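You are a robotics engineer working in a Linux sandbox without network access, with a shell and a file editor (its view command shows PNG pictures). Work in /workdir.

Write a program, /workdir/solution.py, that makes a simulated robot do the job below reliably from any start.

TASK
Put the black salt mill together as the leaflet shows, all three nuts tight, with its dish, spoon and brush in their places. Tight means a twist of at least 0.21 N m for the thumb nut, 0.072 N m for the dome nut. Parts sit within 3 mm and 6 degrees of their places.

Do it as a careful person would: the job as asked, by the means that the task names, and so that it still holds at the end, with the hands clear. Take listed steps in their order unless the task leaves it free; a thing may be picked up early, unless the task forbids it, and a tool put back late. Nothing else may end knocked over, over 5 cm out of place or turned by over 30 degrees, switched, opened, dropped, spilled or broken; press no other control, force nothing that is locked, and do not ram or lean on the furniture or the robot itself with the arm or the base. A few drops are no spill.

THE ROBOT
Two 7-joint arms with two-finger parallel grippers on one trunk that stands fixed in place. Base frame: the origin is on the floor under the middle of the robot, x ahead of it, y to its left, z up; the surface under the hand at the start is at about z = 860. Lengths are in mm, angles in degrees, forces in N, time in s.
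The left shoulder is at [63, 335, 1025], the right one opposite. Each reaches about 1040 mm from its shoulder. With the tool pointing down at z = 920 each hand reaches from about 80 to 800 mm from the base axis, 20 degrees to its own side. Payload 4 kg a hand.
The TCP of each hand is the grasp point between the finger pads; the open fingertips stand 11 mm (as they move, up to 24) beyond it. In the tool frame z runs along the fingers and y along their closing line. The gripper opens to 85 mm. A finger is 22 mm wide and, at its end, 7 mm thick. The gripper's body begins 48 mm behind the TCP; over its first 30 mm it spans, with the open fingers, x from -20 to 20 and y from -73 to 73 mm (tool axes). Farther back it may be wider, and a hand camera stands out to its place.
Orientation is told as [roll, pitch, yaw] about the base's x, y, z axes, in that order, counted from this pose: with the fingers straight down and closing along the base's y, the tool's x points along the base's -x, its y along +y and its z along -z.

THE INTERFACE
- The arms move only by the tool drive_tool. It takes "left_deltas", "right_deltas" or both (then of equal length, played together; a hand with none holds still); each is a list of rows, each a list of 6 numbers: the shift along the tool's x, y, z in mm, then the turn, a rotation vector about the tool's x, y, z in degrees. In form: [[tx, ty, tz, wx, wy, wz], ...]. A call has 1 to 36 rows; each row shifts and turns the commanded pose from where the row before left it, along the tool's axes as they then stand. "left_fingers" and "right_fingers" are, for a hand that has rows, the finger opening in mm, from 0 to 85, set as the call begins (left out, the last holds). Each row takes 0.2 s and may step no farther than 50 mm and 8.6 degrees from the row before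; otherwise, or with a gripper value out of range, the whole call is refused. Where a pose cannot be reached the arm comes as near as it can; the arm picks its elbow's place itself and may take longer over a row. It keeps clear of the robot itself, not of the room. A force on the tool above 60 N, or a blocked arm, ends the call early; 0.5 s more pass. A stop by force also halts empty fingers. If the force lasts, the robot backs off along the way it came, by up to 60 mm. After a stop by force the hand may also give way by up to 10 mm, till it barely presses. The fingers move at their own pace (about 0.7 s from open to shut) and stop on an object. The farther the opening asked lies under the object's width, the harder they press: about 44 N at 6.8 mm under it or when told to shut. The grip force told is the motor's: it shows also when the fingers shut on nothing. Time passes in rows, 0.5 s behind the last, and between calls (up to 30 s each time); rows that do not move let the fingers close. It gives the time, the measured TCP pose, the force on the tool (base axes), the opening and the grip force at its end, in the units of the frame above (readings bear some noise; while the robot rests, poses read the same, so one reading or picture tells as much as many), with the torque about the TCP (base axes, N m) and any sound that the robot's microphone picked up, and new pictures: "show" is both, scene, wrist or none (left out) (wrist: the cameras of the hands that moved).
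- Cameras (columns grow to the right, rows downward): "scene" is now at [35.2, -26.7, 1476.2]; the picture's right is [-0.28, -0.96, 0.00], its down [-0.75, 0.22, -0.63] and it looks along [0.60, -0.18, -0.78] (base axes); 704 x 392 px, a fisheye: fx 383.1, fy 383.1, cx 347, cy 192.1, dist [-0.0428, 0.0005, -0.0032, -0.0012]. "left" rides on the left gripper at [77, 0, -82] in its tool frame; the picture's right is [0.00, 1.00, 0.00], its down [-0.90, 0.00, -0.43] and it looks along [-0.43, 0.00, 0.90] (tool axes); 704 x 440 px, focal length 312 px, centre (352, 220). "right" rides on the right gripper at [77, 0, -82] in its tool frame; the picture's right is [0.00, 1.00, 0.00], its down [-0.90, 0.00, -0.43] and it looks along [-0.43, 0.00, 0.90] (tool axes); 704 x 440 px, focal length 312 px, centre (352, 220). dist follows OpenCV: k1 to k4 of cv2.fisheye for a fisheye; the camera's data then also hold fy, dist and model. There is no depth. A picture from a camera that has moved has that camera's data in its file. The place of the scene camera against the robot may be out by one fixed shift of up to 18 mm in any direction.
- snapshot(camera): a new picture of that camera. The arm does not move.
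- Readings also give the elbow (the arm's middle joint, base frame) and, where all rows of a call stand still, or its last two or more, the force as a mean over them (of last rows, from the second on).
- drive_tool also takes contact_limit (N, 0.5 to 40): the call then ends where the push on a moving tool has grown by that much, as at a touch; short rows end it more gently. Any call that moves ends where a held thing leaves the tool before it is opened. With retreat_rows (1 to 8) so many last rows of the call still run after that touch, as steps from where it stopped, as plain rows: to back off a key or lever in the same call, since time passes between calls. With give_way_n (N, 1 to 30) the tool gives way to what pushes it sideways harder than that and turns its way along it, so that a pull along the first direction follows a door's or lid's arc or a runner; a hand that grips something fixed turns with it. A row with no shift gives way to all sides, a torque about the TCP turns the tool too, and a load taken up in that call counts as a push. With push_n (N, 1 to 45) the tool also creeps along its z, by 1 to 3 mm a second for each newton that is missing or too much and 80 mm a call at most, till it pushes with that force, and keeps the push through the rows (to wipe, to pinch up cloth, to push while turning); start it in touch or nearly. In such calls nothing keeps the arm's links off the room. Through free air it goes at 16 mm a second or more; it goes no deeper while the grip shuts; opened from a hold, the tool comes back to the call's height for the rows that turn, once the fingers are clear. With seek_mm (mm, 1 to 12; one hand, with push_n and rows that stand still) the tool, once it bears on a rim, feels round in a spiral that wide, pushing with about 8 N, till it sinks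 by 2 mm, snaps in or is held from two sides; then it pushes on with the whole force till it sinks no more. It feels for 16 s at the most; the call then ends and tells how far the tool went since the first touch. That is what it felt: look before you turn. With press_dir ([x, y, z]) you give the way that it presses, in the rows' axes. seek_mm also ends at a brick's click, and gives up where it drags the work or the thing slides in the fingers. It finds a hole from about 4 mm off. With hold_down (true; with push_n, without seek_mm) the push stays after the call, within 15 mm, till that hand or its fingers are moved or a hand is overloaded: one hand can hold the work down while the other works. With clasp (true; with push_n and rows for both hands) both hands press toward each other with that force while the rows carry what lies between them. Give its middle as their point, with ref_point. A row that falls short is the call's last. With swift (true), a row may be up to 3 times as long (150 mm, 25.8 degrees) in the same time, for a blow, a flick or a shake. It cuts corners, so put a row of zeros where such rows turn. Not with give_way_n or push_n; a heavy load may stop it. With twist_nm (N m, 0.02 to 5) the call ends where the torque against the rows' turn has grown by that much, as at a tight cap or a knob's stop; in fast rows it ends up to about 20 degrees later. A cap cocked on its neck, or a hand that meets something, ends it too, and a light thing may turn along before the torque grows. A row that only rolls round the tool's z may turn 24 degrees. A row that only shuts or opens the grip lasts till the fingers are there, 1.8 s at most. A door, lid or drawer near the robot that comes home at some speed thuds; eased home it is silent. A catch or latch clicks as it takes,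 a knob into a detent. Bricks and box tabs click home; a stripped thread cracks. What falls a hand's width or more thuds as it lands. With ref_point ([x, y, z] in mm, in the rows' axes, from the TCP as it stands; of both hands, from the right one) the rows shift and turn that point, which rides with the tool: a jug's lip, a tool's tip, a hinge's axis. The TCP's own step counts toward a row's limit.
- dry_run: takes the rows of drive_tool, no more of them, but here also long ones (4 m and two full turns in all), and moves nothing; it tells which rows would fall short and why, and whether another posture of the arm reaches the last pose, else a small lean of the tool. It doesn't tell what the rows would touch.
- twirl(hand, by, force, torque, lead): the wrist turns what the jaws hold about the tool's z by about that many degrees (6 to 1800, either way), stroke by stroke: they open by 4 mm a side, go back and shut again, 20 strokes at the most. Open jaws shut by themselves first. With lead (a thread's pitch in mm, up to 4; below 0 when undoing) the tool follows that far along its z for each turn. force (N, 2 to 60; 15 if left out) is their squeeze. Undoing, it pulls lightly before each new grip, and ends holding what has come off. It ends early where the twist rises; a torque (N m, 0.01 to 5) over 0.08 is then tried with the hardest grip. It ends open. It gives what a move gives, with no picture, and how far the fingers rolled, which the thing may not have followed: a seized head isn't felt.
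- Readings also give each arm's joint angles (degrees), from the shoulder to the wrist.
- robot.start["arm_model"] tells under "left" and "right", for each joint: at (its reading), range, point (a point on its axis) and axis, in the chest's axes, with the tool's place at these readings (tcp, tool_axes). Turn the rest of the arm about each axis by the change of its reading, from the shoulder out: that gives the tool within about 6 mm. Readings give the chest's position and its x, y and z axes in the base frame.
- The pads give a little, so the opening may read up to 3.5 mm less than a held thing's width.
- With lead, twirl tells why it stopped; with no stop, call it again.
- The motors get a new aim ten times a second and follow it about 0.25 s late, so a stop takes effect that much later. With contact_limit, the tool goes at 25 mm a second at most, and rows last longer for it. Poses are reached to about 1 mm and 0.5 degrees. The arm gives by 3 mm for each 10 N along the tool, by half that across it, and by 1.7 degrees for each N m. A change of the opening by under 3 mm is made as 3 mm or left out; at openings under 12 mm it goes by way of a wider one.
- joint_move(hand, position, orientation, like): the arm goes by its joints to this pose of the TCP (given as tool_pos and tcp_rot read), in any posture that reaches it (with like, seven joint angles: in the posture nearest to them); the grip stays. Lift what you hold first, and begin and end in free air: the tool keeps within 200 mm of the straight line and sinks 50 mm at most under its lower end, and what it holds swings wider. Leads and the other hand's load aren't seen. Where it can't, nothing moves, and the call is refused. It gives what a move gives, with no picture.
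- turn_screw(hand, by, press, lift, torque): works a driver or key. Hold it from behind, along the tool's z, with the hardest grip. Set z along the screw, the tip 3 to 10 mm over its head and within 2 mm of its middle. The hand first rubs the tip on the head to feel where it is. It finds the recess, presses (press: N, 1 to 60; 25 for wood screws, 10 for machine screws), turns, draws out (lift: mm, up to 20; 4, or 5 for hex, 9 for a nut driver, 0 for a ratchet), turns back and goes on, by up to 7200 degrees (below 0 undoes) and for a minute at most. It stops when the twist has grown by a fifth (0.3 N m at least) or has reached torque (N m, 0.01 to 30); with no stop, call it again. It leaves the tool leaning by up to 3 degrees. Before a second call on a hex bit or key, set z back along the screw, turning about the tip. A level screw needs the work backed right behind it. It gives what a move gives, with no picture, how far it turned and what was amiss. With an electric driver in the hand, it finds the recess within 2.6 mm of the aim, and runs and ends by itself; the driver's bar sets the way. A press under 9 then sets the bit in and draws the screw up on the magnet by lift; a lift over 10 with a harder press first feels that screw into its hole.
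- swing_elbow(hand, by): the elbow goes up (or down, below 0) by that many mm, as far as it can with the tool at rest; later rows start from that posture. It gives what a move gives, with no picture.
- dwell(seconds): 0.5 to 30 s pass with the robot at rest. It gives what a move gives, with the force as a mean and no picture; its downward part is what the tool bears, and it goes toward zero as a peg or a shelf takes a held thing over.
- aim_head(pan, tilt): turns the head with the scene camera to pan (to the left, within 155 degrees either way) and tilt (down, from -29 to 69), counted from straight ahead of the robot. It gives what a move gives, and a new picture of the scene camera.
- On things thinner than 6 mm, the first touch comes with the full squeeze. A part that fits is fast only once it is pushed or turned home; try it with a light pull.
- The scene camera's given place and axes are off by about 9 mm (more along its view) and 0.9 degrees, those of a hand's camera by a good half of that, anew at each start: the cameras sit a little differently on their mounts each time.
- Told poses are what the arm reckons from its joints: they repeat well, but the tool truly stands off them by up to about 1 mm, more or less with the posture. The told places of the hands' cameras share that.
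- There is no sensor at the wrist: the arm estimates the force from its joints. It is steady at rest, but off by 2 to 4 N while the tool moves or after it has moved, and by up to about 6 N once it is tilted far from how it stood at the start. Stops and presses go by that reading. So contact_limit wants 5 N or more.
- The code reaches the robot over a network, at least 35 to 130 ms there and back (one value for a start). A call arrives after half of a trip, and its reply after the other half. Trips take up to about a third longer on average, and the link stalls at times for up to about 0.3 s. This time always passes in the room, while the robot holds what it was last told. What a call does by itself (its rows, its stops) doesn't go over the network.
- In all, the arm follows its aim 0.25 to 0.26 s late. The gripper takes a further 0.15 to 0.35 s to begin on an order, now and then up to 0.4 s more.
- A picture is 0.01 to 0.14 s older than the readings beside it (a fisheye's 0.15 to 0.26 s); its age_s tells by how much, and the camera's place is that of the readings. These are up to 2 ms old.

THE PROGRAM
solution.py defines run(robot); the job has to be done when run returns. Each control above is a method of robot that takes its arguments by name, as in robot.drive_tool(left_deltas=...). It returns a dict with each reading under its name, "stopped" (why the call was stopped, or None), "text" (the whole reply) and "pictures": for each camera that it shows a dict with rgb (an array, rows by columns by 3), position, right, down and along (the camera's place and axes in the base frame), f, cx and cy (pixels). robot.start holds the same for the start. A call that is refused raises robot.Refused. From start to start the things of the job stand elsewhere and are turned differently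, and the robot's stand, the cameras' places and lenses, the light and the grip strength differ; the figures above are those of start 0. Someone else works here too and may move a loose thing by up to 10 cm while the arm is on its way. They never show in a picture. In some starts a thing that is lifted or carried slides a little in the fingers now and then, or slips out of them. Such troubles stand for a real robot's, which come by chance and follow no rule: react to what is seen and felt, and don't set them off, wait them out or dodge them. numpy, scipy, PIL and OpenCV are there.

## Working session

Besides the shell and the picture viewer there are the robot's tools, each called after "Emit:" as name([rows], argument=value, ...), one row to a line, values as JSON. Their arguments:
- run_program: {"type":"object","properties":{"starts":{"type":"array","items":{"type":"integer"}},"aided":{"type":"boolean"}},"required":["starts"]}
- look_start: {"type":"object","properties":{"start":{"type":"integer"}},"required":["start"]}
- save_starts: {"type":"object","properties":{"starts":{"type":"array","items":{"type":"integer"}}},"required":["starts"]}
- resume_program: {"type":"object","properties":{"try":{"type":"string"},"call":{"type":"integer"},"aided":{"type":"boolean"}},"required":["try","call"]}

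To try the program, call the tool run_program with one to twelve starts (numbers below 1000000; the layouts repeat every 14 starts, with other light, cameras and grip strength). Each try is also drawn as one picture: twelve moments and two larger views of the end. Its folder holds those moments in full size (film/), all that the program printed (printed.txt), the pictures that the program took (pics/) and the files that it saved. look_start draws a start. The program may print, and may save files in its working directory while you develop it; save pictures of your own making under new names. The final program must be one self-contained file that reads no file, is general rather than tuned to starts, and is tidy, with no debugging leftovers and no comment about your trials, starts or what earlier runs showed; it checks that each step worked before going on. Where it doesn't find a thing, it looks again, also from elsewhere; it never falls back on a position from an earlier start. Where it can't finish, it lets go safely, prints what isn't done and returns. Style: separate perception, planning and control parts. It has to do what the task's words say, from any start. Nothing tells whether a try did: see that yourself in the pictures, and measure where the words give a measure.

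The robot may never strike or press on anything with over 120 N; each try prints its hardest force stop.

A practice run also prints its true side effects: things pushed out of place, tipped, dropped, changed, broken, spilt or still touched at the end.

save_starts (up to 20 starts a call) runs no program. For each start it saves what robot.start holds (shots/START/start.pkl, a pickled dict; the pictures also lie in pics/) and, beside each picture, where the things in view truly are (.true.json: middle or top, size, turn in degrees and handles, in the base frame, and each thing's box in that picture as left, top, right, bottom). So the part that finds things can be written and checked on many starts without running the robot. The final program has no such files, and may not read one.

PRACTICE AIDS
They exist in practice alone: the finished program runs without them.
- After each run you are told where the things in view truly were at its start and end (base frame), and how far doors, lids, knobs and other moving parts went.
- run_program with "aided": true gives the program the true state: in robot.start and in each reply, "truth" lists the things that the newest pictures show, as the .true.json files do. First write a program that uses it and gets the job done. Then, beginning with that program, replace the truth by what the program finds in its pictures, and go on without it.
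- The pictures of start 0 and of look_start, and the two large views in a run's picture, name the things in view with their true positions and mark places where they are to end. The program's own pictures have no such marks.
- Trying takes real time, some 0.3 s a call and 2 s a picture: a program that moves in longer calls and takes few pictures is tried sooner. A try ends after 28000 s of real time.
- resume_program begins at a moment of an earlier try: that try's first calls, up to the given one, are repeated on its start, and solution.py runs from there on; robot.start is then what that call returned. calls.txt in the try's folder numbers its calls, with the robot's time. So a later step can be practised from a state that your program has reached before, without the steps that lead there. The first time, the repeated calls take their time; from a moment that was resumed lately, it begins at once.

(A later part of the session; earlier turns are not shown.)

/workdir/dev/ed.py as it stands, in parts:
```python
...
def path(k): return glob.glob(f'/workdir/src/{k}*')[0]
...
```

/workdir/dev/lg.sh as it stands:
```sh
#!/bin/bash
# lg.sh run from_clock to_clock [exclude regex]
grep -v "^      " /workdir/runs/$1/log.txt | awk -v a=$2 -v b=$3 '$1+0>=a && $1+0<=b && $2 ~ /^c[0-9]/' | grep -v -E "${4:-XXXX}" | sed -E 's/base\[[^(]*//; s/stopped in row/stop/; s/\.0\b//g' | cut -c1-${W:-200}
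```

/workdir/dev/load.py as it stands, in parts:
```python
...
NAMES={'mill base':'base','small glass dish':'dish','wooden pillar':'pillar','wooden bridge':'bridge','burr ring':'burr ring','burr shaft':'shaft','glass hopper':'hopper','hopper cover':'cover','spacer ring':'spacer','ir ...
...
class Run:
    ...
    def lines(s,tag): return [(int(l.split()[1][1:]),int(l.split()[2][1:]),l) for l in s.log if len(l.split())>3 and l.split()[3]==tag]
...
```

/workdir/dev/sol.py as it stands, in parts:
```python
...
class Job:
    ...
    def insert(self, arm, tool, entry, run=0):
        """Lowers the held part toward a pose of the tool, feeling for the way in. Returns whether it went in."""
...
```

Emit:
run_program(starts=[29,16,19,22,25], aided=true)

```text
start 29: the program ran to its end; ended at 3493 s after 2125 calls; force stops 0; side effects: none; picture: runs/017_start29/film.png
truly, at the start (base frame, mm): mill base middle [615.0, -24.0, 908.0], turned 104.0 degrees; small glass dish middle [439.0, 132.0, 895.0], turned -29.0 degrees; wooden pillar middle [566.0, 399.0, 871.0], turned -180.0 degrees; wooden pillar middle [528.0, 219.0, 904.0], turned 25.0 degrees; wooden bridge middle [696.0, 227.0, 884.0], turned -95.0 degrees; burr shaft middle [685.0, -340.0, 913.0], turned -88.0 degrees; glass hopper middle [591.0, -282.0, 901.0], turned -88.0 degrees; hopper cover middle [443.0, -176.0, 886.0], turned -19.0 degrees; spacer ring middle [588.0, -225.0, 883.0], turned 147.0 degrees; iron crank middle [520.0, -250.0, 892.0], turned -79.0 degrees; wooden grip middle [660.0, -261.0, 894.0], turned -43.0 degrees; salt spoon middle [626.0, 318.0, 917.0], turned -95.0 degrees; burr brush middle [621.0, 254.0, 913.0], turned -95.0 degrees; thumb nut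 middle [436.0, 338.0, 875.0], turned 81.0 degrees; thumb nut middle [575.0, 204.0, 885.0], turned 82.0 degrees; dome nut middle [570.0, -367.0, 888.0], turned 174.0 degrees
truly, at the end (base frame, mm): mill base middle [575.0, -25.0, 908.0], turned 101.0 degrees; small glass dish middle [584.0, -23.0, 892.0], turned 5.0 degrees; wooden pillar middle [571.0, 44.0, 900.0], turned -33.0 degrees; wooden bridge middle [585.0, -24.0, 932.0], turned 101.0 degrees; burr ring middle [586.0, -24.0, 937.0], turned 56.0 degrees; burr shaft middle [586.0, -24.0, 978.0], turned -177.0 degrees; glass hopper middle [586.0, -25.0, 961.0], turned -39.0 degrees; hopper cover middle [586.0, -25.0, 985.0], turned -48.0 degrees; spacer ring middle [586.0, -25.0, 999.0], turned 172.0 degrees; iron crank middle [582.0, 3.0, 1019.0], turned 98.0 degrees; wooden grip middle [577.0, 32.0, 1031.0], turned -127.0 degrees; salt spoon middle [539.0, -78.0, 927.0], turned 101.0 degrees; burr brush middle [523.0, 10.0, 923.0], turned -83.0 degrees; thumb nut middle [571.0, 43.0, 945.0], turned 13.0 degrees; thumb nut middle [597.0, -90.0, 945.0], turned 65.0 degrees; dome nut middle [586.0, -24.0, 1025.0], turned 141.0 degrees
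truly, parts that move: cauldron handle turns from 0 (shut) to 207 (open) degrees: -0 at the start, -0 to -0 on the way, -0 at the end
Trying again: the thumb nut is not to be seen.
Trying again: the thumb nut is not to be seen.
Trying again: the thumb nut is not to be seen.
Trying again: the thumb nut is not to be seen.
Trying again: the thumb nut is not to be seen.
The mill is put together.

start 16: the program ran to its end; ended at 2341 s after 1225 calls; force stops 0; side effects: none; picture: runs/017_start16/film.png
truly, at the start (base frame, mm): mill base middle [588.0, -53.0, 908.0], turned 145.0 degrees; small glass dish middle [462.0, 385.0, 889.0], turned -80.0 degrees; wooden pillar middle [600.0, 132.0, 904.0], turned 89.0 degrees; wooden pillar middle [448.0, 306.0, 904.0], turned 148.0 degrees; wooden bridge middle [689.0, 219.0, 884.0], turned -97.0 degrees; burr shaft middle [709.0, -423.0, 913.0], turned -92.0 degrees; glass hopper middle [627.0, -330.0, 901.0], turned 31.0 degrees; hopper cover middle [488.0, -292.0, 886.0], turned -93.0 degrees; spacer ring middle [625.0, -401.0, 883.0], turned 27.0 degrees; iron crank middle [574.0, -231.0, 892.0], turned -66.0 degrees; wooden grip middle [533.0, -443.0, 894.0], turned -82.0 degrees; salt spoon middle [622.0, 313.0, 917.0], turned -97.0 degrees; burr brush middle [614.0, 249.0, 913.0], turned -97.0 degrees; thumb nut middle [546.0, 368.0, 872.0], turned 98.0 degrees; dome nut middle [703.0, -331.0, 888.0], turned -79.0 degrees; mill frame board middle [582.0, 233.0, 869.0], turned -97.0 degrees
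truly, at the end (base frame, mm): mill base middle [589.0, -52.0, 908.0], turned 145.0 degrees; small glass dish middle [595.0, -45.0, 892.0], turned 151.0 degrees; wooden pillar middle [649.0, -84.0, 900.0], turned 22.0 degrees; wooden pillar middle [539.0, -6.0, 900.0], turned 128.0 degrees; wooden bridge middle [594.0, -46.0, 932.0], turned 145.0 degrees; burr ring middle [594.0, -45.0, 937.0], turned 139.0 degrees; glass hopper middle [594.0, -45.0, 961.0], turned 85.0 degrees; hopper cover middle [594.0, -45.0, 985.0], turned -173.0 degrees; spacer ring middle [594.0, -45.0, 999.0], turned 24.0 degrees; iron crank middle [574.0, -27.0, 1019.0], turned 139.0 degrees; wooden grip middle [551.0, -8.0, 1031.0], turned -100.0 degrees; salt spoon middle [599.0, -115.0, 927.0], turned 145.0 degrees; burr brush middle [525.0, -63.0, 923.0], turned -145.0 degrees; thumb nut middle [649.0, -84.0, 945.0], turned -38.0 degrees; thumb nut middle [538.0, -6.0, 945.0], turned -107.0 degrees; dome nut middle [594.0, -45.0, 1025.0], turned -84.0 degrees
Trying again: the grip slipped out of the fingers.
The spoon slid in the fingers.
The mill is put together.

start 19: the program ran to its end; ended at 2205 s after 1118 calls; force stops 0; side effects: none; picture: runs/017_start19/film.png
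truly, at the start (base frame, mm): mill base middle [549.0, -41.0, 908.0], turned -155.0 degrees; small glass dish middle [455.0, 277.0, 896.0], turned -164.0 degrees; wooden pillar middle [481.0, 384.0, 871.0], turned -6.0 degrees; wooden pillar middle [464.0, 194.0, 904.0], turned -102.0 degrees; wooden bridge middle [702.0, 242.0, 884.0], turned -88.0 degrees; burr ring middle [471.0, -211.0, 870.0], turned -91.0 degrees; burr shaft middle [748.0, -448.0, 907.0], turned -55.0 degrees; glass hopper middle [733.0, -266.0, 901.0], turned 157.0 degrees; hopper cover middle [588.0, -235.0, 886.0], turned -66.0 degrees; spacer ring middle [553.0, -360.0, 883.0], turned 177.0 degrees; iron crank middle [516.0, -439.0, 892.0], turned -50.0 degrees; wooden grip middle [756.0, -396.0, 894.0], turned 126.0 degrees; salt spoon middle [622.0, 325.0, 917.0], turned -88.0 degrees; burr brush middle [623.0, 260.0, 913.0], turned -88.0 degrees; thumb nut middle [515.0, 107.0, 872.0], turned 144.0 degrees; thumb nut middle [683.0, 88.0, 867.0], turned 46.0 degrees
truly, at the end (base frame, mm): mill base middle [549.0, -41.0, 908.0], turned -155.0 degrees; small glass dish middle [546.0, -33.0, 892.0], turned 110.0 degrees; wooden pillar middle [484.0, -62.0, 900.0], turned 151.0 degrees; wooden bridge middle [546.0, -33.0, 932.0], turned 25.0 degrees; burr ring middle [546.0, -32.0, 937.0], turned 146.0 degrees; glass hopper middle [546.0, -32.0, 961.0], turned -148.0 degrees; hopper cover middle [546.0, -32.0, 985.0], turned -31.0 degrees; spacer ring middle [547.0, -32.0, 999.0], turned -15.0 degrees; iron crank middle [522.0, -45.0, 1019.0], turned -153.0 degrees; wooden grip middle [496.0, -58.0, 1031.0], turned -36.0 degrees; salt spoon middle [609.0, -63.0, 927.0], turned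 -155.0 degrees; burr brush middle [528.0, -101.0, 923.0], turned 179.0 degrees; thumb nut middle [606.0, -4.0, 945.0], turned -131.0 degrees; thumb nut middle [483.0, -62.0, 945.0], turned 117.0 degrees; dome nut middle [547.0, -32.0, 1025.0], turned -165.0 degrees; mill burr board middle [606.0, -327.0, 869.0], turned -77.0 degrees
The mill is put together.

start 22: the program ran to its end; ended at 313 s after 210 calls; force stops 0; side effects: none; picture: runs/017_start22/film.png
truly, at the start (base frame, mm): mill base middle [608.0, 45.0, 908.0], turned -176.0 degrees; small glass dish middle [581.0, 297.0, 895.0], turned -168.0 degrees; wooden pillar middle [485.0, 305.0, 904.0], turned -21.0 degrees; wooden pillar middle [546.0, 404.0, 904.0], turned -131.0 degrees; wooden bridge middle [702.0, 300.0, 884.0], turned -92.0 degrees; burr ring middle [648.0, -160.0, 888.0], turned -86.0 degrees; burr shaft middle [679.0, -282.0, 913.0], turned -88.0 degrees; glass hopper middle [470.0, -214.0, 901.0], turned 84.0 degrees; hopper cover middle [541.0, -149.0, 886.0], turned -77.0 degrees; spacer ring middle [721.0, -204.0, 883.0], turned -59.0 degrees; iron crank middle [543.0, -298.0, 892.0], turned 154.0 degrees; wooden grip middle [533.0, -243.0, 894.0], turned -179.0 degrees; salt spoon middle [615.0, 472.0, 917.0], turned -90.0 degrees; burr brush middle [615.0, 407.0, 913.0], turned -90.0 degrees; thumb nut middle [505.0, 542.0, 867.0], turned -165.0 degrees; thumb nut middle [429.0, 306.0, 874.0], turned 155.0 degrees
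truly, at the end (base frame, mm): mill base middle [608.0, 45.0, 908.0], turned -176.0 degrees; small glass dish middle [581.0, 297.0, 895.0], turned -168.0 degrees; wooden pillar middle [485.0, 305.0, 904.0], turned -21.0 degrees; wooden pillar middle [546.0, 404.0, 904.0], turned -131.0 degrees; wooden bridge middle [702.0, 300.0, 884.0], turned -92.0 degrees; burr ring middle [648.0, -160.0, 888.0], turned -86.0 degrees; burr shaft middle [679.0, -282.0, 913.0], turned -88.0 degrees; glass hopper middle [470.0, -214.0, 901.0], turned 84.0 degrees; hopper cover middle [541.0, -149.0, 886.0], turned -77.0 degrees; spacer ring middle [721.0, -204.0, 883.0], turned -59.0 degrees; iron crank middle [543.0, -298.0, 892.0], turned 154.0 degrees; wooden grip middle [533.0, -243.0, 894.0], turned -179.0 degrees; salt spoon middle [615.0, 472.0, 917.0], turned -90.0 degrees; burr brush middle [615.0, 407.0, 913.0], turned -90.0 degrees; thumb nut middle [505.0, 542.0, 867.0], turned -165.0 degrees; thumb nut middle [429.0, 306.0, 874.0], turned 155.0 degrees
Trying again: the left hand did not get there: stopped in row 16 (left hand): the force on the tool changed by as much as was asked; the commanded pose now lies on the row's line, as far along as the tool got.
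Trying again: the left hand did not get there: stopped in row 15 (left hand): the force on the tool changed by as much as was asked; the commanded pose now lies on the row's line, as far along as the tool got.
Trying again: the left hand did not get there: stopped in row 13 (left hand): the force on the tool changed by as much as was asked; the commanded pose now lies on the row's line, as far along as the tool got.
Trying again: the left hand did not get there: stopped in row 15 (left hand): the force on the tool changed by as much as was asked; the commanded pose now lies on the row's line, as far along as the tool got.
Trying again: the left hand did not get there: stopped in row 14 (left hand): the force on the tool changed by as much as was asked; the commanded pose now lies on the row's line, as far along as the tool got.
Trying again: the left hand did not get there: stopped in row 15 (left hand): the force on the tool changed by as much as was asked; the commanded pose now lies on the row's line, as far along as the tool got.
Trying again: the left hand did not get there: stopped in row 14 (left hand): the force on the tool changed by as much as was asked; the commanded pose now lies on the row's line, as far along as the tool got.
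Trying again: the left hand did not get there: stopped in row 15 (left hand): the force on the tool changed by as much as was asked; the commanded pose now lies on the row's line, as far along as the tool got.
Giving up: too many tries.
Not done: dish, pillar, pillar, bridge, thumb nut, thumb nut, burr ring, shaft, hopper, cover, spacer, crank, grip, dome nut, spoon, brush.

start 25: the program ran to its end; ended at 2189 s after 1127 calls; force stops 0; side effects: none; picture: runs/017_start25/film.png
truly, at the start (base frame, mm): mill base middle [555.0, -45.0, 908.0], turned -27.0 degrees; small glass dish middle [617.0, 124.0, 895.0], turned -86.0 degrees; wooden pillar middle [546.0, 153.0, 904.0], turned -159.0 degrees; wooden pillar middle [600.0, 186.0, 904.0], turned -55.0 degrees; wooden bridge middle [687.0, 229.0, 884.0], turned -87.0 degrees; burr ring middle [737.0, -340.0, 888.0], turned 70.0 degrees; burr shaft middle [733.0, -421.0, 913.0], turned -91.0 degrees; glass hopper middle [762.0, -270.0, 901.0], turned 20.0 degrees; hopper cover middle [640.0, -319.0, 886.0], turned 34.0 degrees; spacer ring middle [523.0, -384.0, 883.0], turned -64.0 degrees; iron crank middle [522.0, -321.0, 892.0], turned -33.0 degrees; wooden grip middle [502.0, -247.0, 894.0], turned 10.0 degrees; salt spoon middle [605.0, 310.0, 917.0], turned -87.0 degrees; burr brush middle [608.0, 245.0, 913.0], turned -87.0 degrees; thumb nut middle [435.0, 230.0, 885.0], turned 148.0 degrees; thumb nut middle [419.0, 70.0, 867.0], turned 122.0 degrees
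truly, at the end (base frame, mm): mill base middle [555.0, -45.0, 908.0], turned -27.0 degrees; small glass dish middle [552.0, -53.0, 892.0], turned -165.0 degrees; wooden pillar middle [491.0, -22.0, 900.0], turned -167.0 degrees; wooden bridge middle [551.0, -53.0, 932.0], turned -27.0 degrees; burr ring middle [551.0, -52.0, 937.0], turned 94.0 degrees; burr shaft middle [550.0, -52.0, 978.0], turned -122.0 degrees; glass hopper middle [551.0, -52.0, 961.0], turned -6.0 degrees; hopper cover middle [550.0, -52.0, 985.0], turned 56.0 degrees; spacer ring middle [550.0, -52.0, 999.0], turned 55.0 degrees; iron crank middle [575.0, -65.0, 1019.0], turned -27.0 degrees; wooden grip middle [601.0, -78.0, 1031.0], turned -38.0 degrees; salt spoon middle [536.0, 16.0, 927.0], turned -27.0 degrees; burr brush middle [616.0, -26.0, 923.0], turned -106.0 degrees; thumb nut middle [491.0, -21.0, 945.0], turned 129.0 degrees; thumb nut middle [612.0, -84.0, 945.0], turned 47.0 degrees; dome nut middle [550.0, -52.0, 1025.0], turned -178.0 degrees
Trying again: the thumb nut slipped out of the fingers.
The mill is put together.
```

```bash
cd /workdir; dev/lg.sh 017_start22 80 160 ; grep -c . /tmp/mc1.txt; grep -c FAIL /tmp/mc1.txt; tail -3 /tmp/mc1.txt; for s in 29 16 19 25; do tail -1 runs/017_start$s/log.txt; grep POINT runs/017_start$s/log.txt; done
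```

```text
111 c108 p26 SURVEY 860.4 [] 
157 c119 p28   mill 0.51 [0.16 0.34 -0]
157 c119 p28 SHIFT [-46 0 0]
400
32
ok   1397 L12 cover at[565, -8, 869] mill[-10, 99, 8] t0: D4 1s
ok   1398 L3 pillar at[571, 247, 889] mill[-271, -66, 29] t90: w23c10>t0/0 D2 2s
ok   1399 L10 hopper at[596, -296, 902] mill[142, -181, 41] t0: D2 1s
3493 c2125 p473 END real 4374.3 364.7 846
3238 c1968 p439 POINT -90 99.1
3265 c1983 p442 POINT -90 3.4
3402 c2080 p464 POINT 0 -87.3
3453 c2098 p467 POINT 0 -2.2
2341 c1225 p265 END real 3350.7 129.7 689
2084 c1067 p231 POINT -90 55.5
2110 c1082 p234 POINT -90 1.3
2252 c1180 p256 POINT 0 -88.7
2302 c1198 p259 POINT 0 -0.06
2204 c1118 p241 END real 3033.4 131.3 698
1977 c976 p210 POINT -90 -5.1
2117 c1073 p232 POINT 0 -95.0
2166 c1091 p235 POINT 0 1.1
2189 c1127 p244 END real 3323.5 126.2 685
1926 c970 p210 POINT -90 -140.6
1965 c985 p213 POINT -90 1.7
2102 c1082 p235 POINT 0 -88.6
2151 c1100 p238 POINT 0 0.56
```

View /workdir/runs/017_start22/film.png

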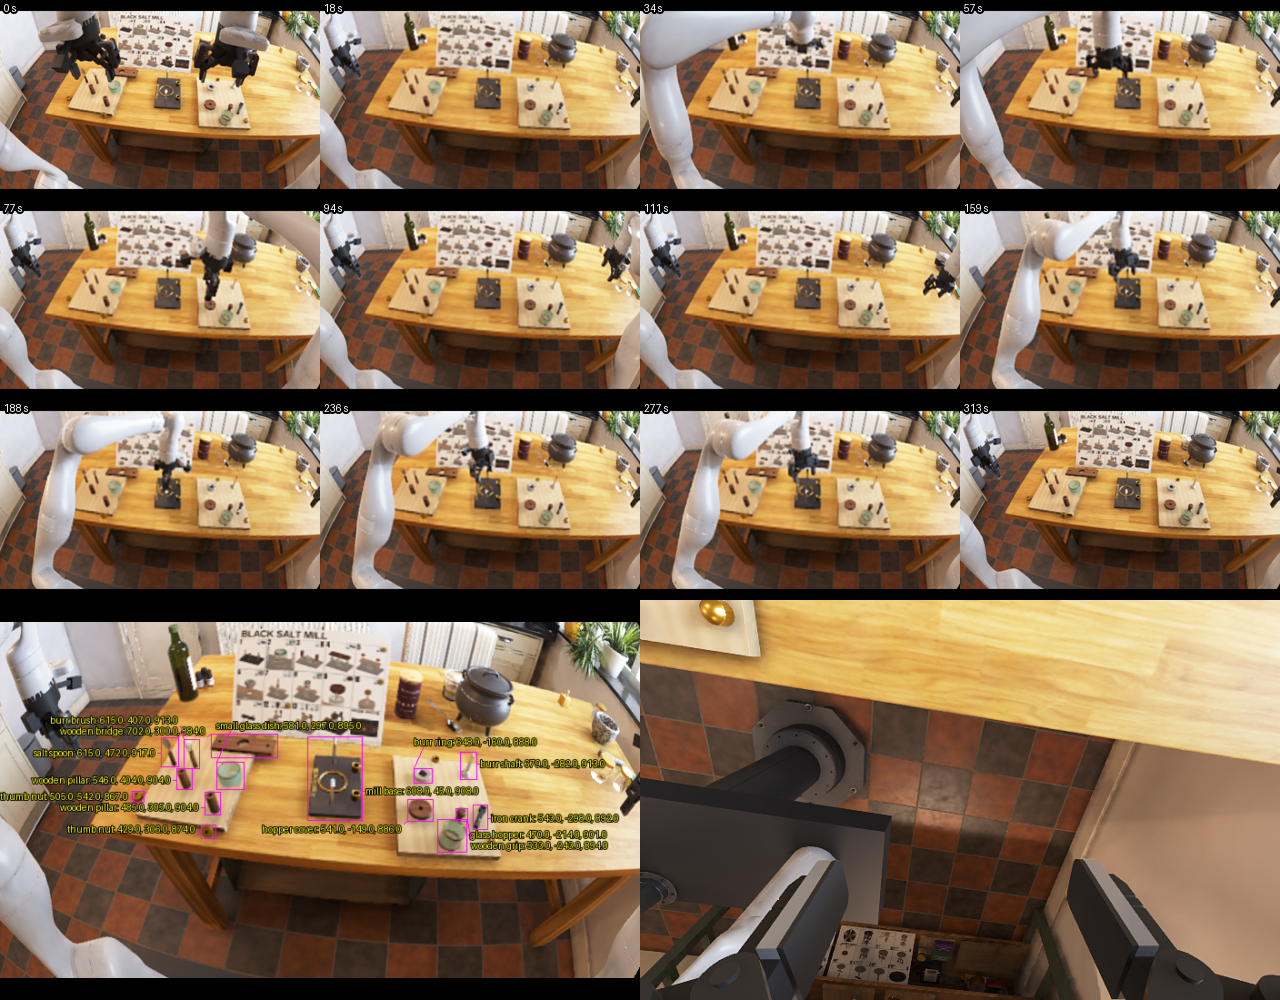

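```bash
cd /workdir; dev/lg.sh 017_start16 2236 2345; grep -h -A3 "SHIFT \[" runs/01[4-7]*/log.txt | grep -E "SHIFT|drawn" | uniq | cut -c1-150 | head -20; grep MISHAP runs/017_start22/log.txt | head -2 | cut -c1-100
```

```text
2242 c1172 p254   mill 0.44 [0.2 0.55 -0]
2242 c1172 p254   over 0.49 [-0.52 0.03 0.12] 0.41 [0.03 0.01 -0.19]
2242 c1172 p254 DONE brush[526.3 -61.9 923.7] t0 s0.49 (true d[-1 -1 -1] t0)
2252 c1180 p256   mill 0.46 [-0.49 -0.3 -0]
2252 c1180 p256 POINT 0 -88.7
2267 c1187 p257   mill 0.46 [0.01 -1.1 -0]
2291 c1189 p257   twirl 271.3 None [593.6 -46.1 1043.1] 271 | off[0 0 0] F[-1.6 0.9 2.6] w32.3 
2302 c1198 p259   mill 0.42 [0.06 -0.23 -0]
2302 c1198 p259 POINT 0 -0.06
2311 c1206 p261   mill 0.46 [-0.84 0.48 -0]
2311 c1206 p261   over 0.6 [0.65 2 1.9] 4.9 [0.13 -0.29 -0.96]
2311 c1206 p261 DONE grip[548 -12 1032] t0 s0.60 (true d[0 0 -1] t0)
2322 c1214 p263   mill 0.36 [0.51 -0.95 -0]
2322 c1214 p263   over 0.51 [0.93 -0.66 2] 0.07 [-0.1 0.07 -0.51]
2322 c1214 p263 DONE spoon[599.5 -115.8 927] t0 y148.5 s0.50 (true d[-0 1 0] t0 y145)
2333 c1222 p265   mill 0.35 [-0.28 0.56 -0]
2333 c1222 p265   over 0.51 [-0.69 0.2 0.09] 0.31 [0.16 -0.08 -0.56]
2333 c1222 p265 DONE brush[525.4 -63.6 923.7] t0 s0.48 (true d[-0 1 -1] t0)
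2341 c1225 p265 END real 3350.7 129.7 689
235 c169 p38 SHIFT [-39.8 -23.0 0]
247 c175 p38   drawn | off[0 0 0] F[0.7 1.6 -0.7] w65.6 stopped in row 12 (right han
162 c118 p28 SHIFT [-46.0 0 0]
179 c124 p28   drawn | off[0 0 0] F[7.6 0.4 -1.5] w66.1 
157 c119 p28 SHIFT [-46.0 0 0]
177 c131 p30 SHIFT [-46.0 0 0]
197 c143 p32 SHIFT [-46.0 0 0]
216 c155 p34 SHIFT [-46.0 0 0]
236 c167 p36 SHIFT [-46.0 0 0]
256 c179 p38 SHIFT [-46.0 0 0]
275 c191 p40 SHIFT [-46.0 0 0]
295 c203 p42 SHIFT [-46.0 0 0]
143 c112 p28 SHIFT [-46.0 0 0]
160 c118 p28   drawn | off[0 0 0] F[8.5 -3.8 1.6] w65.7 
168 c123 p28 MISHAP the left hand did not get there: stopped in row 16 (left hand): the force on the
188 c135 p30 MISHAP the left hand did not get there: stopped in row 15 (left hand): the force on the
```

```bash
cd /workdir; grep -E -A16 "SURVEY" runs/017_start29/log.txt | grep -E "SURVEY|thumb" | cut -c1-200; grep -E "LOCATE thumb|SEARCH|recognise thumb|MISHAP" runs/017_start29/log.txt | cut -c1-220; grep FAIL /tmp/mc1.txt
```

```text
101 c104 p26 SURVEY 860.1 [] 
      thumb nut[574.8 204.3 884.8] t0 s0.77 (true d[0 -0 0] t0) 
926 c547 p121 SURVEY 859.9 [] 
      thumb nut[597.0 -88.9 945.2] t0 s0.34 (true d[0 -1.0 -0] t0) 
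1128 c699 p156 SURVEY 859.8 [] 
      thumb nut[596.5 -89.7 944.9] t0 s0.34 (true d[0 -0 0] t0) 
1311 c845 p191 SURVEY 860.1 [] 
      thumb nut[596.4 -89.8 944.8] t0 s0.34 (true d[1.0 -0 0] t0) 
1499 c994 p226 SURVEY 859.8 [] 
      thumb nut[596.4 -89.8 944.8] t0 s0.34 (true d[1.0 -0 0] t0) 
1695 c1146 p261 SURVEY 860.0 [thumb nut] 
      thumb nut[596.3 -89.9 945.3] t0 s0.34 (true d[1.0 -0 -0] t0) 
1848 c1264 p289 SURVEY 859.8 [] 
      thumb nut[596.5 -89.9 944.5] t0 s0.34 (true d[1.0 -0 0] t0) 
2511 c1597 p360 SURVEY 860.0 [] 
      thumb nut[596.4 -89.5 944.9] t0 s0.34 (true d[1.0 -1.0 0] t0) 
      thumb nut[571.0 43.7 944.2] t0 s0.62 (true d[0 -1.0 1.0] t0) 
492 c357 p80   recognise thumb nut[575.1 204.4 884.8] t0 s0.86 (true d[-0 -0 0] t0)
492 c357 p80 LOCATE thumb nut thumb nut[574.8 204.3 884.8] t0 s0.77 (true d[0 -0 0] t0) thumb nut[575.1 204.4 884.8] t0 s0.86 (true d[-0 -0 0] t0)
810 c429 p93   recognise thumb nut[433.8 -232.9 870.8] t89 s0.22 (true d[163.0 143.0 74.0] t0)
810 c429 p93 LOCATE thumb nut thumb nut[435.6 -218.4 893.6] t95 s0.32 (true d[161.0 128.0 51.0] t0)
826 c445 p97 SEARCH [435.6 -218.4 893.6]
974 c562 p124   recognise thumb nut[762.4 72.3 874.5] t95 s0.26 (true d[-165.0 -162.0 71.0] t0)
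974 c562 p124 LOCATE thumb nut thumb nut[751.7 90.1 876.0] t119 s0.31 (true d[-155.0 -180.0 69.0] t0)
1001 c581 p128 SEARCH [583.9 -22.4 867.1]
1001 c581 p128 MISHAP the thumb nut is not to be seen
1028 c600 p132 SEARCH [751.7 90.1 876.0]
1174 c711 p159   recognise thumb nut[433.9 -216.2 877.8] t99 s0.18 (true d[163.0 126.0 67.0] t0)
1174 c711 p159 LOCATE thumb nut thumb nut[434.1 -222.3 885.5] t88 s0.32 (true d[163.0 132.0 59.0] t0)
1191 c727 p163 SEARCH [583.7 -23.3 866.8]
1191 c727 p163 MISHAP the thumb nut is not to be seen
1209 c743 p167 SEARCH [434.1 -222.3 885.5]
1354 c857 p194   recognise thumb nut[434.2 -236.4 892.7] t85 s0.23 (true d[163.0 146.0 52.0] t0)
1354 c857 p194 LOCATE thumb nut thumb nut[434.7 -218.1 893.2] t92 s0.30 (true d[162.0 128.0 52.0] t0)
1380 c876 p198 SEARCH [583.4 -23.2 866.8]
1380 c876 p198 MISHAP the thumb nut is not to be seen
1398 c892 p202 SEARCH [434.7 -218.1 893.2]
1543 c1009 p229   recognise thumb nut[412.0 128.3 875.0] t72 s0.24 (true d[24.0 210.0 0] t90)
1543 c1009 p229 LOCATE thumb nut thumb nut[413.7 132.8 875.8] t67 s0.32 (true d[22.0 205.0 -1.0] t90)
1569 c1028 p233 SEARCH [583.4 -23.2 866.8]
1569 c1028 p233 MISHAP the thumb nut is not to be seen
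1596 c1047 p237 SEARCH [413.7 132.8 875.8]
1745 c1162 p265 SEARCH [583.4 -23.4 867.1]
1745 c1162 p265 MISHAP the thumb nut is not to be seen
1896 c1279 p292   recognise thumb nut[435.8 338.1 874.5] t89 s0.50 (true d[0 -0 1.0] t90)
1896 c1279 p292 LOCATE thumb nut thumb nut[435.5 338.3 874.5] t88 s0.41 (true d[1.0 -0 1.0] t90) thumb nut[435.8 338.1 874.5] t89 s0.50 (true d[0 -0 1.0] t90)
1954 c1316 p299   recognise thumb nut[552.8 185.1 883.8] t0 s0.77 (true d[1.0 -0 1.0] t0)
1954 c1316 p299 LOCATE thumb nut thumb nut[552.2 186.0 884.9] t0 s0.00 (true d[2.0 -1.0 0] t0) thumb nut[552.8 185.1 883.8] t0 s0.77 (true d[1.0 -0 1.0] t0)
2396 c1483 p333 SEARCH [685.1 -339.5 913.7] shaft[685.4 -339.0 913.3] t0 y-175.5 s0.41 (true d[-0 -1.0 -0] t0 y-88.0)
2613 c1656 p374 SEARCH [685.4 -339.0 913.3]
FAIL 1003 L4 bridge at[669, 410, 905] mill[-325, 133, 45] t90: NONE 2s
FAIL 1017 L13 spoon at[622, 119, 866] mill[-111, -23, 5] t92: NONE 4s
FAIL 1032 L5 spoon at[556, 252, 884] mill[-132, -253, 22] t92: NONE 4s
FAIL 1036 L5 thumb nut at[575, 7, 883] mill[-45, -23, 21] t180: NONE 3s
FAIL 1041 L12 spoon at[598, 254, 884] mill[-15, -165, 23] t92: w12c21>t90/92 NONE 14s
FAIL 1056 L9 spoon at[488, 235, 884] mill[-160, 250, 23] t92: NONE 4s
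FAIL 1067 L0 spoon at[698, 156, 884] mill[-221, 147, 23] t92: w12c20>t90/92 w12c17>t90/92 w12c17>t90/92 w12c17>t90/92 w12c17>t90/92 LOOP 28s
FAIL 1077 L10 spoon at[595, 338, 884] mill[-295, 278, 22] t92: w12c18>t90/92 w12c17>t90/92 w12c17>t90/92 w12c17>t90/92 w12c17>t90/92 LOOP 30s
FAIL 1078 L12 spoon at[642, 379, 884] mill[-44, -294, 23] t92: NONE 7s
FAIL 1080 L8 spoon at[596, 194, 865] mill[-43, -137, 5] t92: NONE 4s
FAIL 1081 L8 shaft at[522, 55, 884] mill[40, -3, 23] t98: NONE 4s
FAIL 1095 L0 shaft at[676, -357, 888] mill[266, -18, 27] t98: NONE 2s
FAIL 1101 L3 spoon at[695, 199, 883] mill[-228, 60, 23] t92: NONE 3s
FAIL 1116 L2 spoon at[625, 196, 883] mill[114, -215, 22] t92: NONE 6s
FAIL 1126 L3 bridge at[735, 206, 905] mill[-237, 100, 45] t90: NONE 2s
FAIL 1128 L8 spoon at[608, 478, 887] mill[-73, -420, 27] t86: NONE 4s
FAIL 1159 L5 dome nut at[499, -90, 886] mill[65, 32, 25] t90: NONE 4s
FAIL 1172 L13 spoon at[719, 232, 884] mill[-257, 6, 23] t92: NONE 3s
FAIL 1238 L8 spoon at[607, 440, 883] mill[-69, -382, 22] t92: NONE 3s
FAIL 1268 L11 spoon at[581, 79, 866] mill[-34, 130, 5] t92: NONE 3s
FAIL 1271 L5 spoon at[661, 153, 884] mill[-185, -119, 22] t92: NONE 3s
FAIL 1277 L10 bridge at[696, 113, 888] mill[-67, 184, 26] t95: NONE 2s
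FAIL 1296 L9 bridge at[574, 88, 888] mill[-26, 145, 27] t90: NONE 2s
FAIL 1300 L7 spoon at[602, 201, 884] mill[255, 151, 23] t92: NONE 3s
FAIL 1308 L8 spoon at[587, 469, 883] mill[-52, -413, 22] t92: w12c20>t90/92 w12c17>t90/92 w12c17>t90/92 w12c17>t90/92 w12c17>t90/92 LOOP 26s
FAIL 1318 L2 spoon at[563, 124, 883] mill[122, -121, 22] t92: NONE 3s
FAIL 1321 L6 spoon at[609, 166, 884] mill[-275, 19, 23] t92: NONE 3s
FAIL 1337 L7 spoon at[582, 169, 884] mill[218, 149, 23] t91: NONE 3s
FAIL 1346 L4 spoon at[602, 289, 883] mill[-201, 71, 23] t92: NONE 3s
FAIL 1374 L2 spoon at[575, 164, 883] mill[135, -160, 22] t92: w12c18>t90/92 w12c17>t90/92 w12c17>t90/92 w12c17>t90/92 w12c17>t90/92 LOOP 27s
FAIL 1377 L9 shaft at[614, -264, 888] mill[142, -166, 27] t98: NONE 3s
FAIL 1380 L6 spoon at[621, 153, 884] mill[-263, 34, 23] t92: w12c22>t90/92 w12c17>t90/92 w12c17>t90/92 w12c17>t90/92 w12c17>t90/92 LOOP 29s
```

```bash
cd /workdir/dev; export OMP_NUM_THREADS=1 OPENBLAS_NUM_THREADS=1; cat > /tmp/t.py <<'E'
import sys; sys.path.insert(0,'/workdir/dev')
from load import *
for name in ['017_start16','017_start19','017_start25','017_start29','016_start21','016_start24','016_start27']:
    r=Run(name); print(name)
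    p0=r.lines('POINT')[-1][1]
    for p in range(p0-1,max(r.meta)+1):
        m=r.meta[p]; print('  ',p,m[1],m[2],m[3].p.round(),[(NAMES[t['name']],t['centre'],t['yaw'],t['tilt']) for t in m[7] if NAMES[t['name']] in('crank','grip')])
E
python /tmp/t.py | cut -c1-200; tail -22 ../runs/017_start16/calls.txt | cut -c1-200; ../dev/lg.sh 017_start29 2330 2680 "mill" | cut -c1-220
```

```text
017_start16
   258 1194 right [ 600.  -54. 1076.] [('crank', [572.0, -29.0, 1019.0], 144.0, 0), ('grip', [548.0, -12.0, 1031.0], -126.0, 0)]
   259 1198 right [ 589.  -33. 1073.] [('crank', [572.0, -29.0, 1019.0], 144.0, 0), ('grip', [548.0, -12.0, 1031.0], -126.0, 0)]
   260 1202 right [ 545.    1. 1089.] [('crank', [572.0, -29.0, 1019.0], 144.0, 0), ('grip', [548.0, -12.0, 1031.0], -126.0, 0)]
   261 1206 right [ 557.  -20. 1089.] [('crank', [572.0, -29.0, 1019.0], 144.0, 0), ('grip', [548.0, -12.0, 1031.0], -126.0, 0)]
   262 1210 right [ 606. -123. 1002.] [('crank', [572.0, -29.0, 1019.0], 144.0, 0), ('grip', [548.0, -12.0, 1031.0], -126.0, 0)]
   263 1214 right [ 598. -101.  991.] [('crank', [572.0, -29.0, 1019.0], 144.0, 0), ('grip', [548.0, -12.0, 1031.0], -126.0, 0)]
   264 1218 right [ 523.  -51. 1060.] [('crank', [572.0, -29.0, 1019.0], 144.0, 0), ('grip', [548.0, -12.0, 1031.0], -126.0, 0)]
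   265 1222 right [ 536.  -70. 1050.] [('crank', [574.0, -27.0, 1019.0], 139.0, 0), ('grip', [551.0, -8.0, 1031.0], -100.0, 0)]
017_start19
   234 1087 right [ 557.  -41. 1075.] [('crank', [522.0, -45.0, 1019.0], -153.0, 0), ('grip', [496.0, -58.0, 1031.0], -36.0, 0)]
   235 1091 right [ 544.  -20. 1074.] [('crank', [522.0, -45.0, 1019.0], -153.0, 0), ('grip', [496.0, -58.0, 1031.0], -36.0, 0)]
   236 1095 right [ 494.  -46. 1090.] [('crank', [522.0, -45.0, 1019.0], -153.0, 0), ('grip', [496.0, -58.0, 1031.0], -36.0, 0)]
   237 1099 right [ 506.  -66. 1090.] [('crank', [522.0, -45.0, 1019.0], -153.0, 0), ('grip', [496.0, -58.0, 1031.0], -36.0, 0)]
   238 1103 right [617. -72. 993.] [('crank', [522.0, -45.0, 1019.0], -153.0, 0), ('grip', [496.0, -58.0, 1031.0], -36.0, 0)]
   239 1107 right [ 604.  -52. 1061.] [('crank', [522.0, -45.0, 1019.0], -153.0, 0), ('grip', [496.0, -58.0, 1031.0], -36.0, 0)]
   240 1111 right [ 525.  -90. 1070.] [('crank', [522.0, -45.0, 1019.0], -153.0, 0), ('grip', [496.0, -58.0, 1031.0], -36.0, 0)]
   241 1115 right [ 536. -110. 1019.] [('crank', [522.0, -45.0, 1019.0], -153.0, 0), ('grip', [496.0, -58.0, 1031.0], -36.0, 0)]
017_start25
   237 1096 right [ 560.  -61. 1076.] [('crank', [575.0, -65.0, 1019.0], -27.0, 0), ('grip', [601.0, -78.0, 1031.0], -38.0, 0)]
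   238 1100 right [ 549.  -40. 1073.] [('crank', [575.0, -65.0, 1019.0], -27.0, 0), ('grip', [601.0, -78.0, 1031.0], -38.0, 0)]
   239 1104 right [ 598.  -67. 1088.] [('crank', [575.0, -65.0, 1019.0], -27.0, 0), ('grip', [601.0, -78.0, 1031.0], -38.0, 0)]
   240 1108 right [ 607.  -88. 1089.] [('crank', [575.0, -65.0, 1019.0], -27.0, 0), ('grip', [601.0, -78.0, 1031.0], -38.0, 0)]
   241 1112 right [ 546.   10. 1057.] [('crank', [575.0, -65.0, 1019.0], -27.0, 0), ('grip', [601.0, -78.0, 1031.0], -38.0, 0)]
   242 1116 right [533.  28. 988.] [('crank', [575.0, -65.0, 1019.0], -27.0, 0), ('grip', [601.0, -78.0, 1031.0], -38.0, 0)]
   243 1120 right [ 605.  -18. 1060.] [('crank', [575.0, -65.0, 1019.0], -27.0, 0), ('grip', [601.0, -78.0, 1031.0], -38.0, 0)]
   244 1124 right [ 611.  -41. 1081.] [('crank', [575.0, -65.0, 1019.0], -27.0, 0), ('grip', [601.0, -78.0, 1031.0], -38.0, 0)]
017_start29
   466 2094 right [ 591.  -34. 1074.] [('crank', [582.0, 3.0, 1019.0], 98.0, 0), ('grip', [577.0, 32.0, 1031.0], -127.0, 0)]
   467 2098 right [ 580.  -13. 1073.] [('crank', [582.0, 3.0, 1019.0], 98.0, 0), ('grip', [577.0, 32.0, 1031.0], -127.0, 0)]
   468 2102 right [ 566.   40. 1091.] [('crank', [582.0, 3.0, 1019.0], 98.0, 0), ('grip', [577.0, 32.0, 1031.0], -127.0, 0)]
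   469 2106 right [ 579.   21. 1091.] [('crank', [582.0, 3.0, 1019.0], 98.0, 0), ('grip', [577.0, 32.0, 1031.0], -127.0, 0)]
   470 2110 right [ 546.  -86. 1057.] [('crank', [582.0, 3.0, 1019.0], 98.0, 0), ('grip', [577.0, 32.0, 1031.0], -127.0, 0)]
   471 2114 right [ 537.  -65. 1030.] [('crank', [582.0, 3.0, 1019.0], 98.0, 0), ('grip', [577.0, 32.0, 1031.0], -127.0, 0)]
   472 2118 right [ 517.   23. 1072.] [('crank', [582.0, 3.0, 1019.0], 98.0, 0), ('grip', [577.0, 32.0, 1031.0], -127.0, 0)]
   473 2122 right [ 533.    3. 1073.] [('crank', [582.0, 3.0, 1019.0], 98.0, 0), ('grip', [577.0, 32.0, 1031.0], -127.0, 0)]
016_start21
   261 1222 right [ 581. -105. 1074.] [('crank', [589.0, -73.0, 1019.0], 53.0, 0), ('grip', [606.0, -49.0, 1031.0], 147.0, 0)]
   262 1226 right [ 571.  -84. 1073.] [('crank', [589.0, -73.0, 1019.0], 53.0, 0), ('grip', [606.0, -49.0, 1031.0], 147.0, 0)]
   263 1230 right [ 600.  -40. 1090.] [('crank', [589.0, -73.0, 1019.0], 53.0, 0), ('grip', [606.0, -49.0, 1031.0], 147.0, 0)]
   264 1234 right [ 611.  -61. 1090.] [('crank', [589.0, -73.0, 1019.0], 53.0, 0), ('grip', [606.0, -49.0, 1031.0], 147.0, 0)]
   265 1238 right [ 512. -106. 1051.] [('crank', [589.0, -73.0, 1019.0], 53.0, 0), ('grip', [606.0, -49.0, 1031.0], 147.0, 0)]
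   266 1242 right [ 501.  -86. 1051.] [('crank', [589.0, -73.0, 1019.0], 53.0, 0), ('grip', [606.0, -49.0, 1031.0], 147.0, 0)]
   267 1246 right [ 553.  -13. 1054.] [('crank', [589.0, -73.0, 1019.0], 53.0, 0), ('grip', [606.0, -49.0, 1031.0], 147.0, 0)]
   268 1250 right [ 566.  -33. 1023.] [('crank', [589.0, -73.0, 1019.0], 53.0, 0), ('grip', [606.0, -49.0, 1031.0], 147.0, 0)]
016_start24
   307 1404 right [ 622.  -78. 1080.] [('crank', [638.0, -86.0, 1019.0], -44.0, 0), ('grip', [659.0, -107.0, 1031.0], 10.0, 0)]
   308 1408 right [ 613.  -57. 1074.] [('crank', [638.0, -86.0, 1019.0], -44.0, 0), ('grip', [659.0, -107.0, 1031.0], 10.0, 0)]
   309 1412 right [ 650.  -98. 1089.] [('crank', [638.0, -86.0, 1019.0], -44.0, 0), ('grip', [659.0, -107.0, 1031.0], 10.0, 0)]
   310 1416 right [ 659. -120. 1090.] [('crank', [638.0, -86.0, 1019.0], -44.0, 0), ('grip', [659.0, -107.0, 1031.0], 10.0, 0)]
   311 1420 right [ 620.  -11. 1063.] [('crank', [638.0, -86.0, 1019.0], -44.0, 0), ('grip', [659.0, -107.0, 1031.0], 10.0, 0)]
   312 1424 right [618.  14. 988.] [('crank', [638.0, -86.0, 1019.0], -44.0, 0), ('grip', [659.0, -107.0, 1031.0], 10.0, 0)]
   313 1428 right [ 668.  -55. 1069.] [('crank', [638.0, -86.0, 1019.0], -44.0, 0), ('grip', [659.0, -107.0, 1031.0], 10.0, 0)]
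   314 1432 right [ 673.  -78. 1087.] [('crank', [638.0, -86.0, 1019.0], -44.0, 0), ('grip', [659.0, -107.0, 1031.0], 10.0, 0)]
016_start27
   243 1132 left [ 587.    4. 1076.] [('crank', [579.0, -9.0, 1019.0], -121.0, 0), ('grip', [564.0, -35.0, 1031.0], -137.0, 0)]
   244 1136 left [ 599.   25. 1076.] [('crank', [579.0, -9.0, 1019.0], -121.0, 0), ('grip', [564.0, -35.0, 1031.0], -137.0, 0)]
   245 1140 left [ 567.  -25. 1092.] [('crank', [579.0, -9.0, 1019.0], -121.0, 0), ('grip', [564.0, -35.0, 1031.0], -137.0, 0)]
   246 1144 left [ 554.  -43. 1091.] [('crank', [579.0, -9.0, 1019.0], -121.0, 0), ('grip', [564.0, -35.0, 1031.0], -137.0, 0)]
   247 1148 left [ 643.   20. 1072.] [('crank', [579.0, -9.0, 1019.0], -121.0, 0), ('grip', [564.0, -35.0, 1031.0], -137.0, 0)]
   248 1152 left [664.  34. 989.] [('crank', [579.0, -9.0, 1019.0], -121.0, 0), ('grip', [564.0, -35.0, 1031.0], -137.0, 0)]
   249 1156 left [ 609.  -35. 1070.] [('crank', [579.0, -9.0, 1019.0], -121.0, 0), ('grip', [564.0, -35.0, 1031.0], -137.0, 0)]
   250 1160 left [ 592.  -51. 1087.] [('crank', [579.0, -9.0, 1019.0], -121.0, 0), ('grip', [564.0, -35.0, 1031.0], -137.0, 0)]
1204 2306.6 s drive_tool
1205 2311.3 s drive_tool
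1206 2311.4 s snapshot
1207 2313.0 s dry_run
1208 2313.9 s drive_tool
1209 2316.1 s drive_tool
1210 2316.2 s snapshot
1211 2316.3 s dry_run
1212 2317.2 s drive_tool
1213 2322.2 s drive_tool
1214 2322.3 s snapshot
1215 2323.8 s dry_run
1216 2325.8 s drive_tool
1217 2327.3 s drive_tool
1218 2327.4 s snapshot
1219 2327.5 s dry_run
1220 2328.5 s drive_tool
1221 2333.4 s drive_tool
1222 2333.5 s snapshot
1223 2335.1 s dry_run
1224 2336.3 s drive_tool
1225 2341.4 s drive_tool
2332 c1429 p320   pre [0.25 0.14 0] 0.53 0.6
2334 c1431 p321   pre [0.29 0.08 0] 0.54 0.6
2339 c1434 p321   gripped 41.2 42 | off[-0.23 0.01 -0.31] F[-1 1.1 1.4] w41.2 
2339 c1435 p322   taken hold-plan[0.03 0.07 -0.55] [0.21 -0.77 0]
2346 c1440 p323   slide 0.58 0.59 0.13 False
2346 c1440 p323   hover (true d[-0 -1 0] t0 y101) | off[0 0 0] F[-1 0.6 -1.5] w41.2 
2347 c1442 p324   slide 0.61 0.61 0.13 False
2347 c1442 p324   hover (true d[-0 -1 0] t0 y101) | off[0.46 -0.07 0.1] F[-0.5 -1.2 -1.1] w41.2 
2352 c1444 p324   down 0.2 [0.09 -0.57 0.2] | off[0.14 -0.49 0] F[-1.3 1.3 1.3] w41.2 stop 11 (right han
2365 c1455 p326   over 0.56 [0.47 -1.7 -0.88] 1.5 [0.17 0.23 0.93]
2365 c1455 p326 DONE burr ring[585.3 -24.2 935.6] t0 s0.53 (true d[-0 0 1] t0)
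2380 c1467 p329   recognise shaft[685.3 -339 913.5] t0 y173.4 s0.38 (true d[-0 -1 -0] t0 y-88)
2380 c1467 p329 LOCATE shaft shaft[685.1 -339.5 913.7] t0 y175.3 s0.54 (true d[-0 -0 -1] t0 y-88)
2396 c1483 p333 SEARCH [685.1 -339.5 913.7] shaft[685.4 -339 913.3] t0 y-175.5 s0.41 (true d[-0 -1 -0] t0 y-88)
2410 c1495 p336   recognise shaft[685.4 -339.1 913.4] t0 y177.6 s0.36 (true d[-0 -1 -0] t0 y-88)
2410 c1495 p336 LOCATE shaft shaft[685.4 -339 913.3] t0 y-175.5 s0.41 (true d[-0 -1 -0] t0 y-88)
2511 c1597 p360 SURVEY 860 [] 
2554 c1609 p363   recognise shaft[685.2 -338.6 913.6] t0 y-178.4 s0.46 (true d[-0 -1 -1] t0 y-88)
2554 c1609 p363 LOCATE shaft shaft[685.2 -339.5 913.7] t0 y174.7 s0.57 (true d[-0 -0 -1] t0 y-88) shaft[685.2 -338.6 913.6] t0 y-178.4 s0.46 (true d[-0 -1 -1] t0 y-88)
2554 c1610 p363 PLAN shaft right w9.8 g1.8 | [685 -339 938] l-0 w[80 0 62] o16 c0 | [586 -25 1002] l-0 w[88 0 47] o16 c0 ->tilt0
2562 c1614 p364   pre [0.63 0.33 0] 0.36 0.46
2565 c1616 p365   pre [0.48 0.35 0] 0.37 0.46
2569 c1619 p365   gripped 10 9.8 | off[-0.16 0.14 0.68] F[-1 -0.2 0.7] w10 
2569 c1620 p366   taken hold-plan[0 -0.02 0.36] [0.32 -0.21 0]
2576 c1625 p367   slide 0.38 0.38 0.16 False
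2576 c1625 p367   hover (true d[0 -1 0] t0 y101) | off[-0.2 0.38 -0.59] F[-1.2 0.3 -2.4] w10 
2578 c1627 p368   slide 0.38 0.39 0.21 False
2578 c1627 p368   hover (true d[0 -1 0] t0 y101) | off[0.09 0.03 -0.33] F[-0.3 -0.9 -0.7] w10 
2582 c1629 p368   down 0.64 [-0.24 0.15 0.64] | off[-0.02 0.33 4.6] F[-2 -0.2 5.9] w10 
2595 c1640 p370   over 0.52 [-0.1 -0.12 -0.2] 0.25 [0.09 -0.06 0.21]
2595 c1640 p370 DONE shaft[585.5 -24.8 977.7] t0 y-163 s0.52 (true d[0 -0 0] t0 y-72)
2613 c1656 p374 SEARCH [685.4 -339 913.3]
2626 c1668 p377   recognise hopper[590.9 -281.6 899.9] t1 s0.53 (true d[0 -0 1] t0)
2626 c1668 p377 LOCATE hopper hopper[591 -282 900.9] t0 s0.57 (true d[-0 -0 0] t0) hopper[590.9 -281.6 899.9] t1 s0.53 (true d[0 -0 1] t0)
2626 c1669 p377 PLAN hopper right w50.4 g1.8 | [591 -281 928] l-1 w[67 0 22] o16 c0.1 | [586 -25 989] l-0 w[86 0 47] o16 c0 ->tilt0
2633 c1673 p378   pre [0.23 0.06 0.01] 0.47 0.53
2635 c1675 p379   pre [-0.1 0.18 0.01] 0.42 0.53
2639 c1678 p379   gripped 50.4 50.4 | off[-0.02 0.07 0.12] F[-2.2 -0.6 0.1] w50.4 
2639 c1679 p380   taken hold-plan[0.26 -0.08 -0.83] [0.17 -0.66 0]
2646 c1684 p381   slide 0.51 0.51 0.05 False
2646 c1684 p381   hover (true d[0 -0 0] t0 y101) | off[-0.34 0.07 -0.47] F[-2.2 -2.1 0.2] w50.4 
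2650 c1686 p382   slide 0.52 0.52 0.01 False
2650 c1686 p382   hover (true d[0 -1 0] t0 y101) | off[-0.16 0.09 -0.19] F[-2 -0.5 0.7] w50.4 
2655 c1688 p382   down -0.18 [0.33 0.58 -0.18] | off[0.37 0.64 3.8] F[-0.3 -0.5 4.7] w50.4 
2668 c1699 p384   over 0.48 [0 -0.05 -1.3] 0.95 [0.09 0.07 0.51]
2668 c1699 p384 DONE hopper[585.9 -24.4 960.6] t0 s0.36 (true d[0 -1 0] t0)
```

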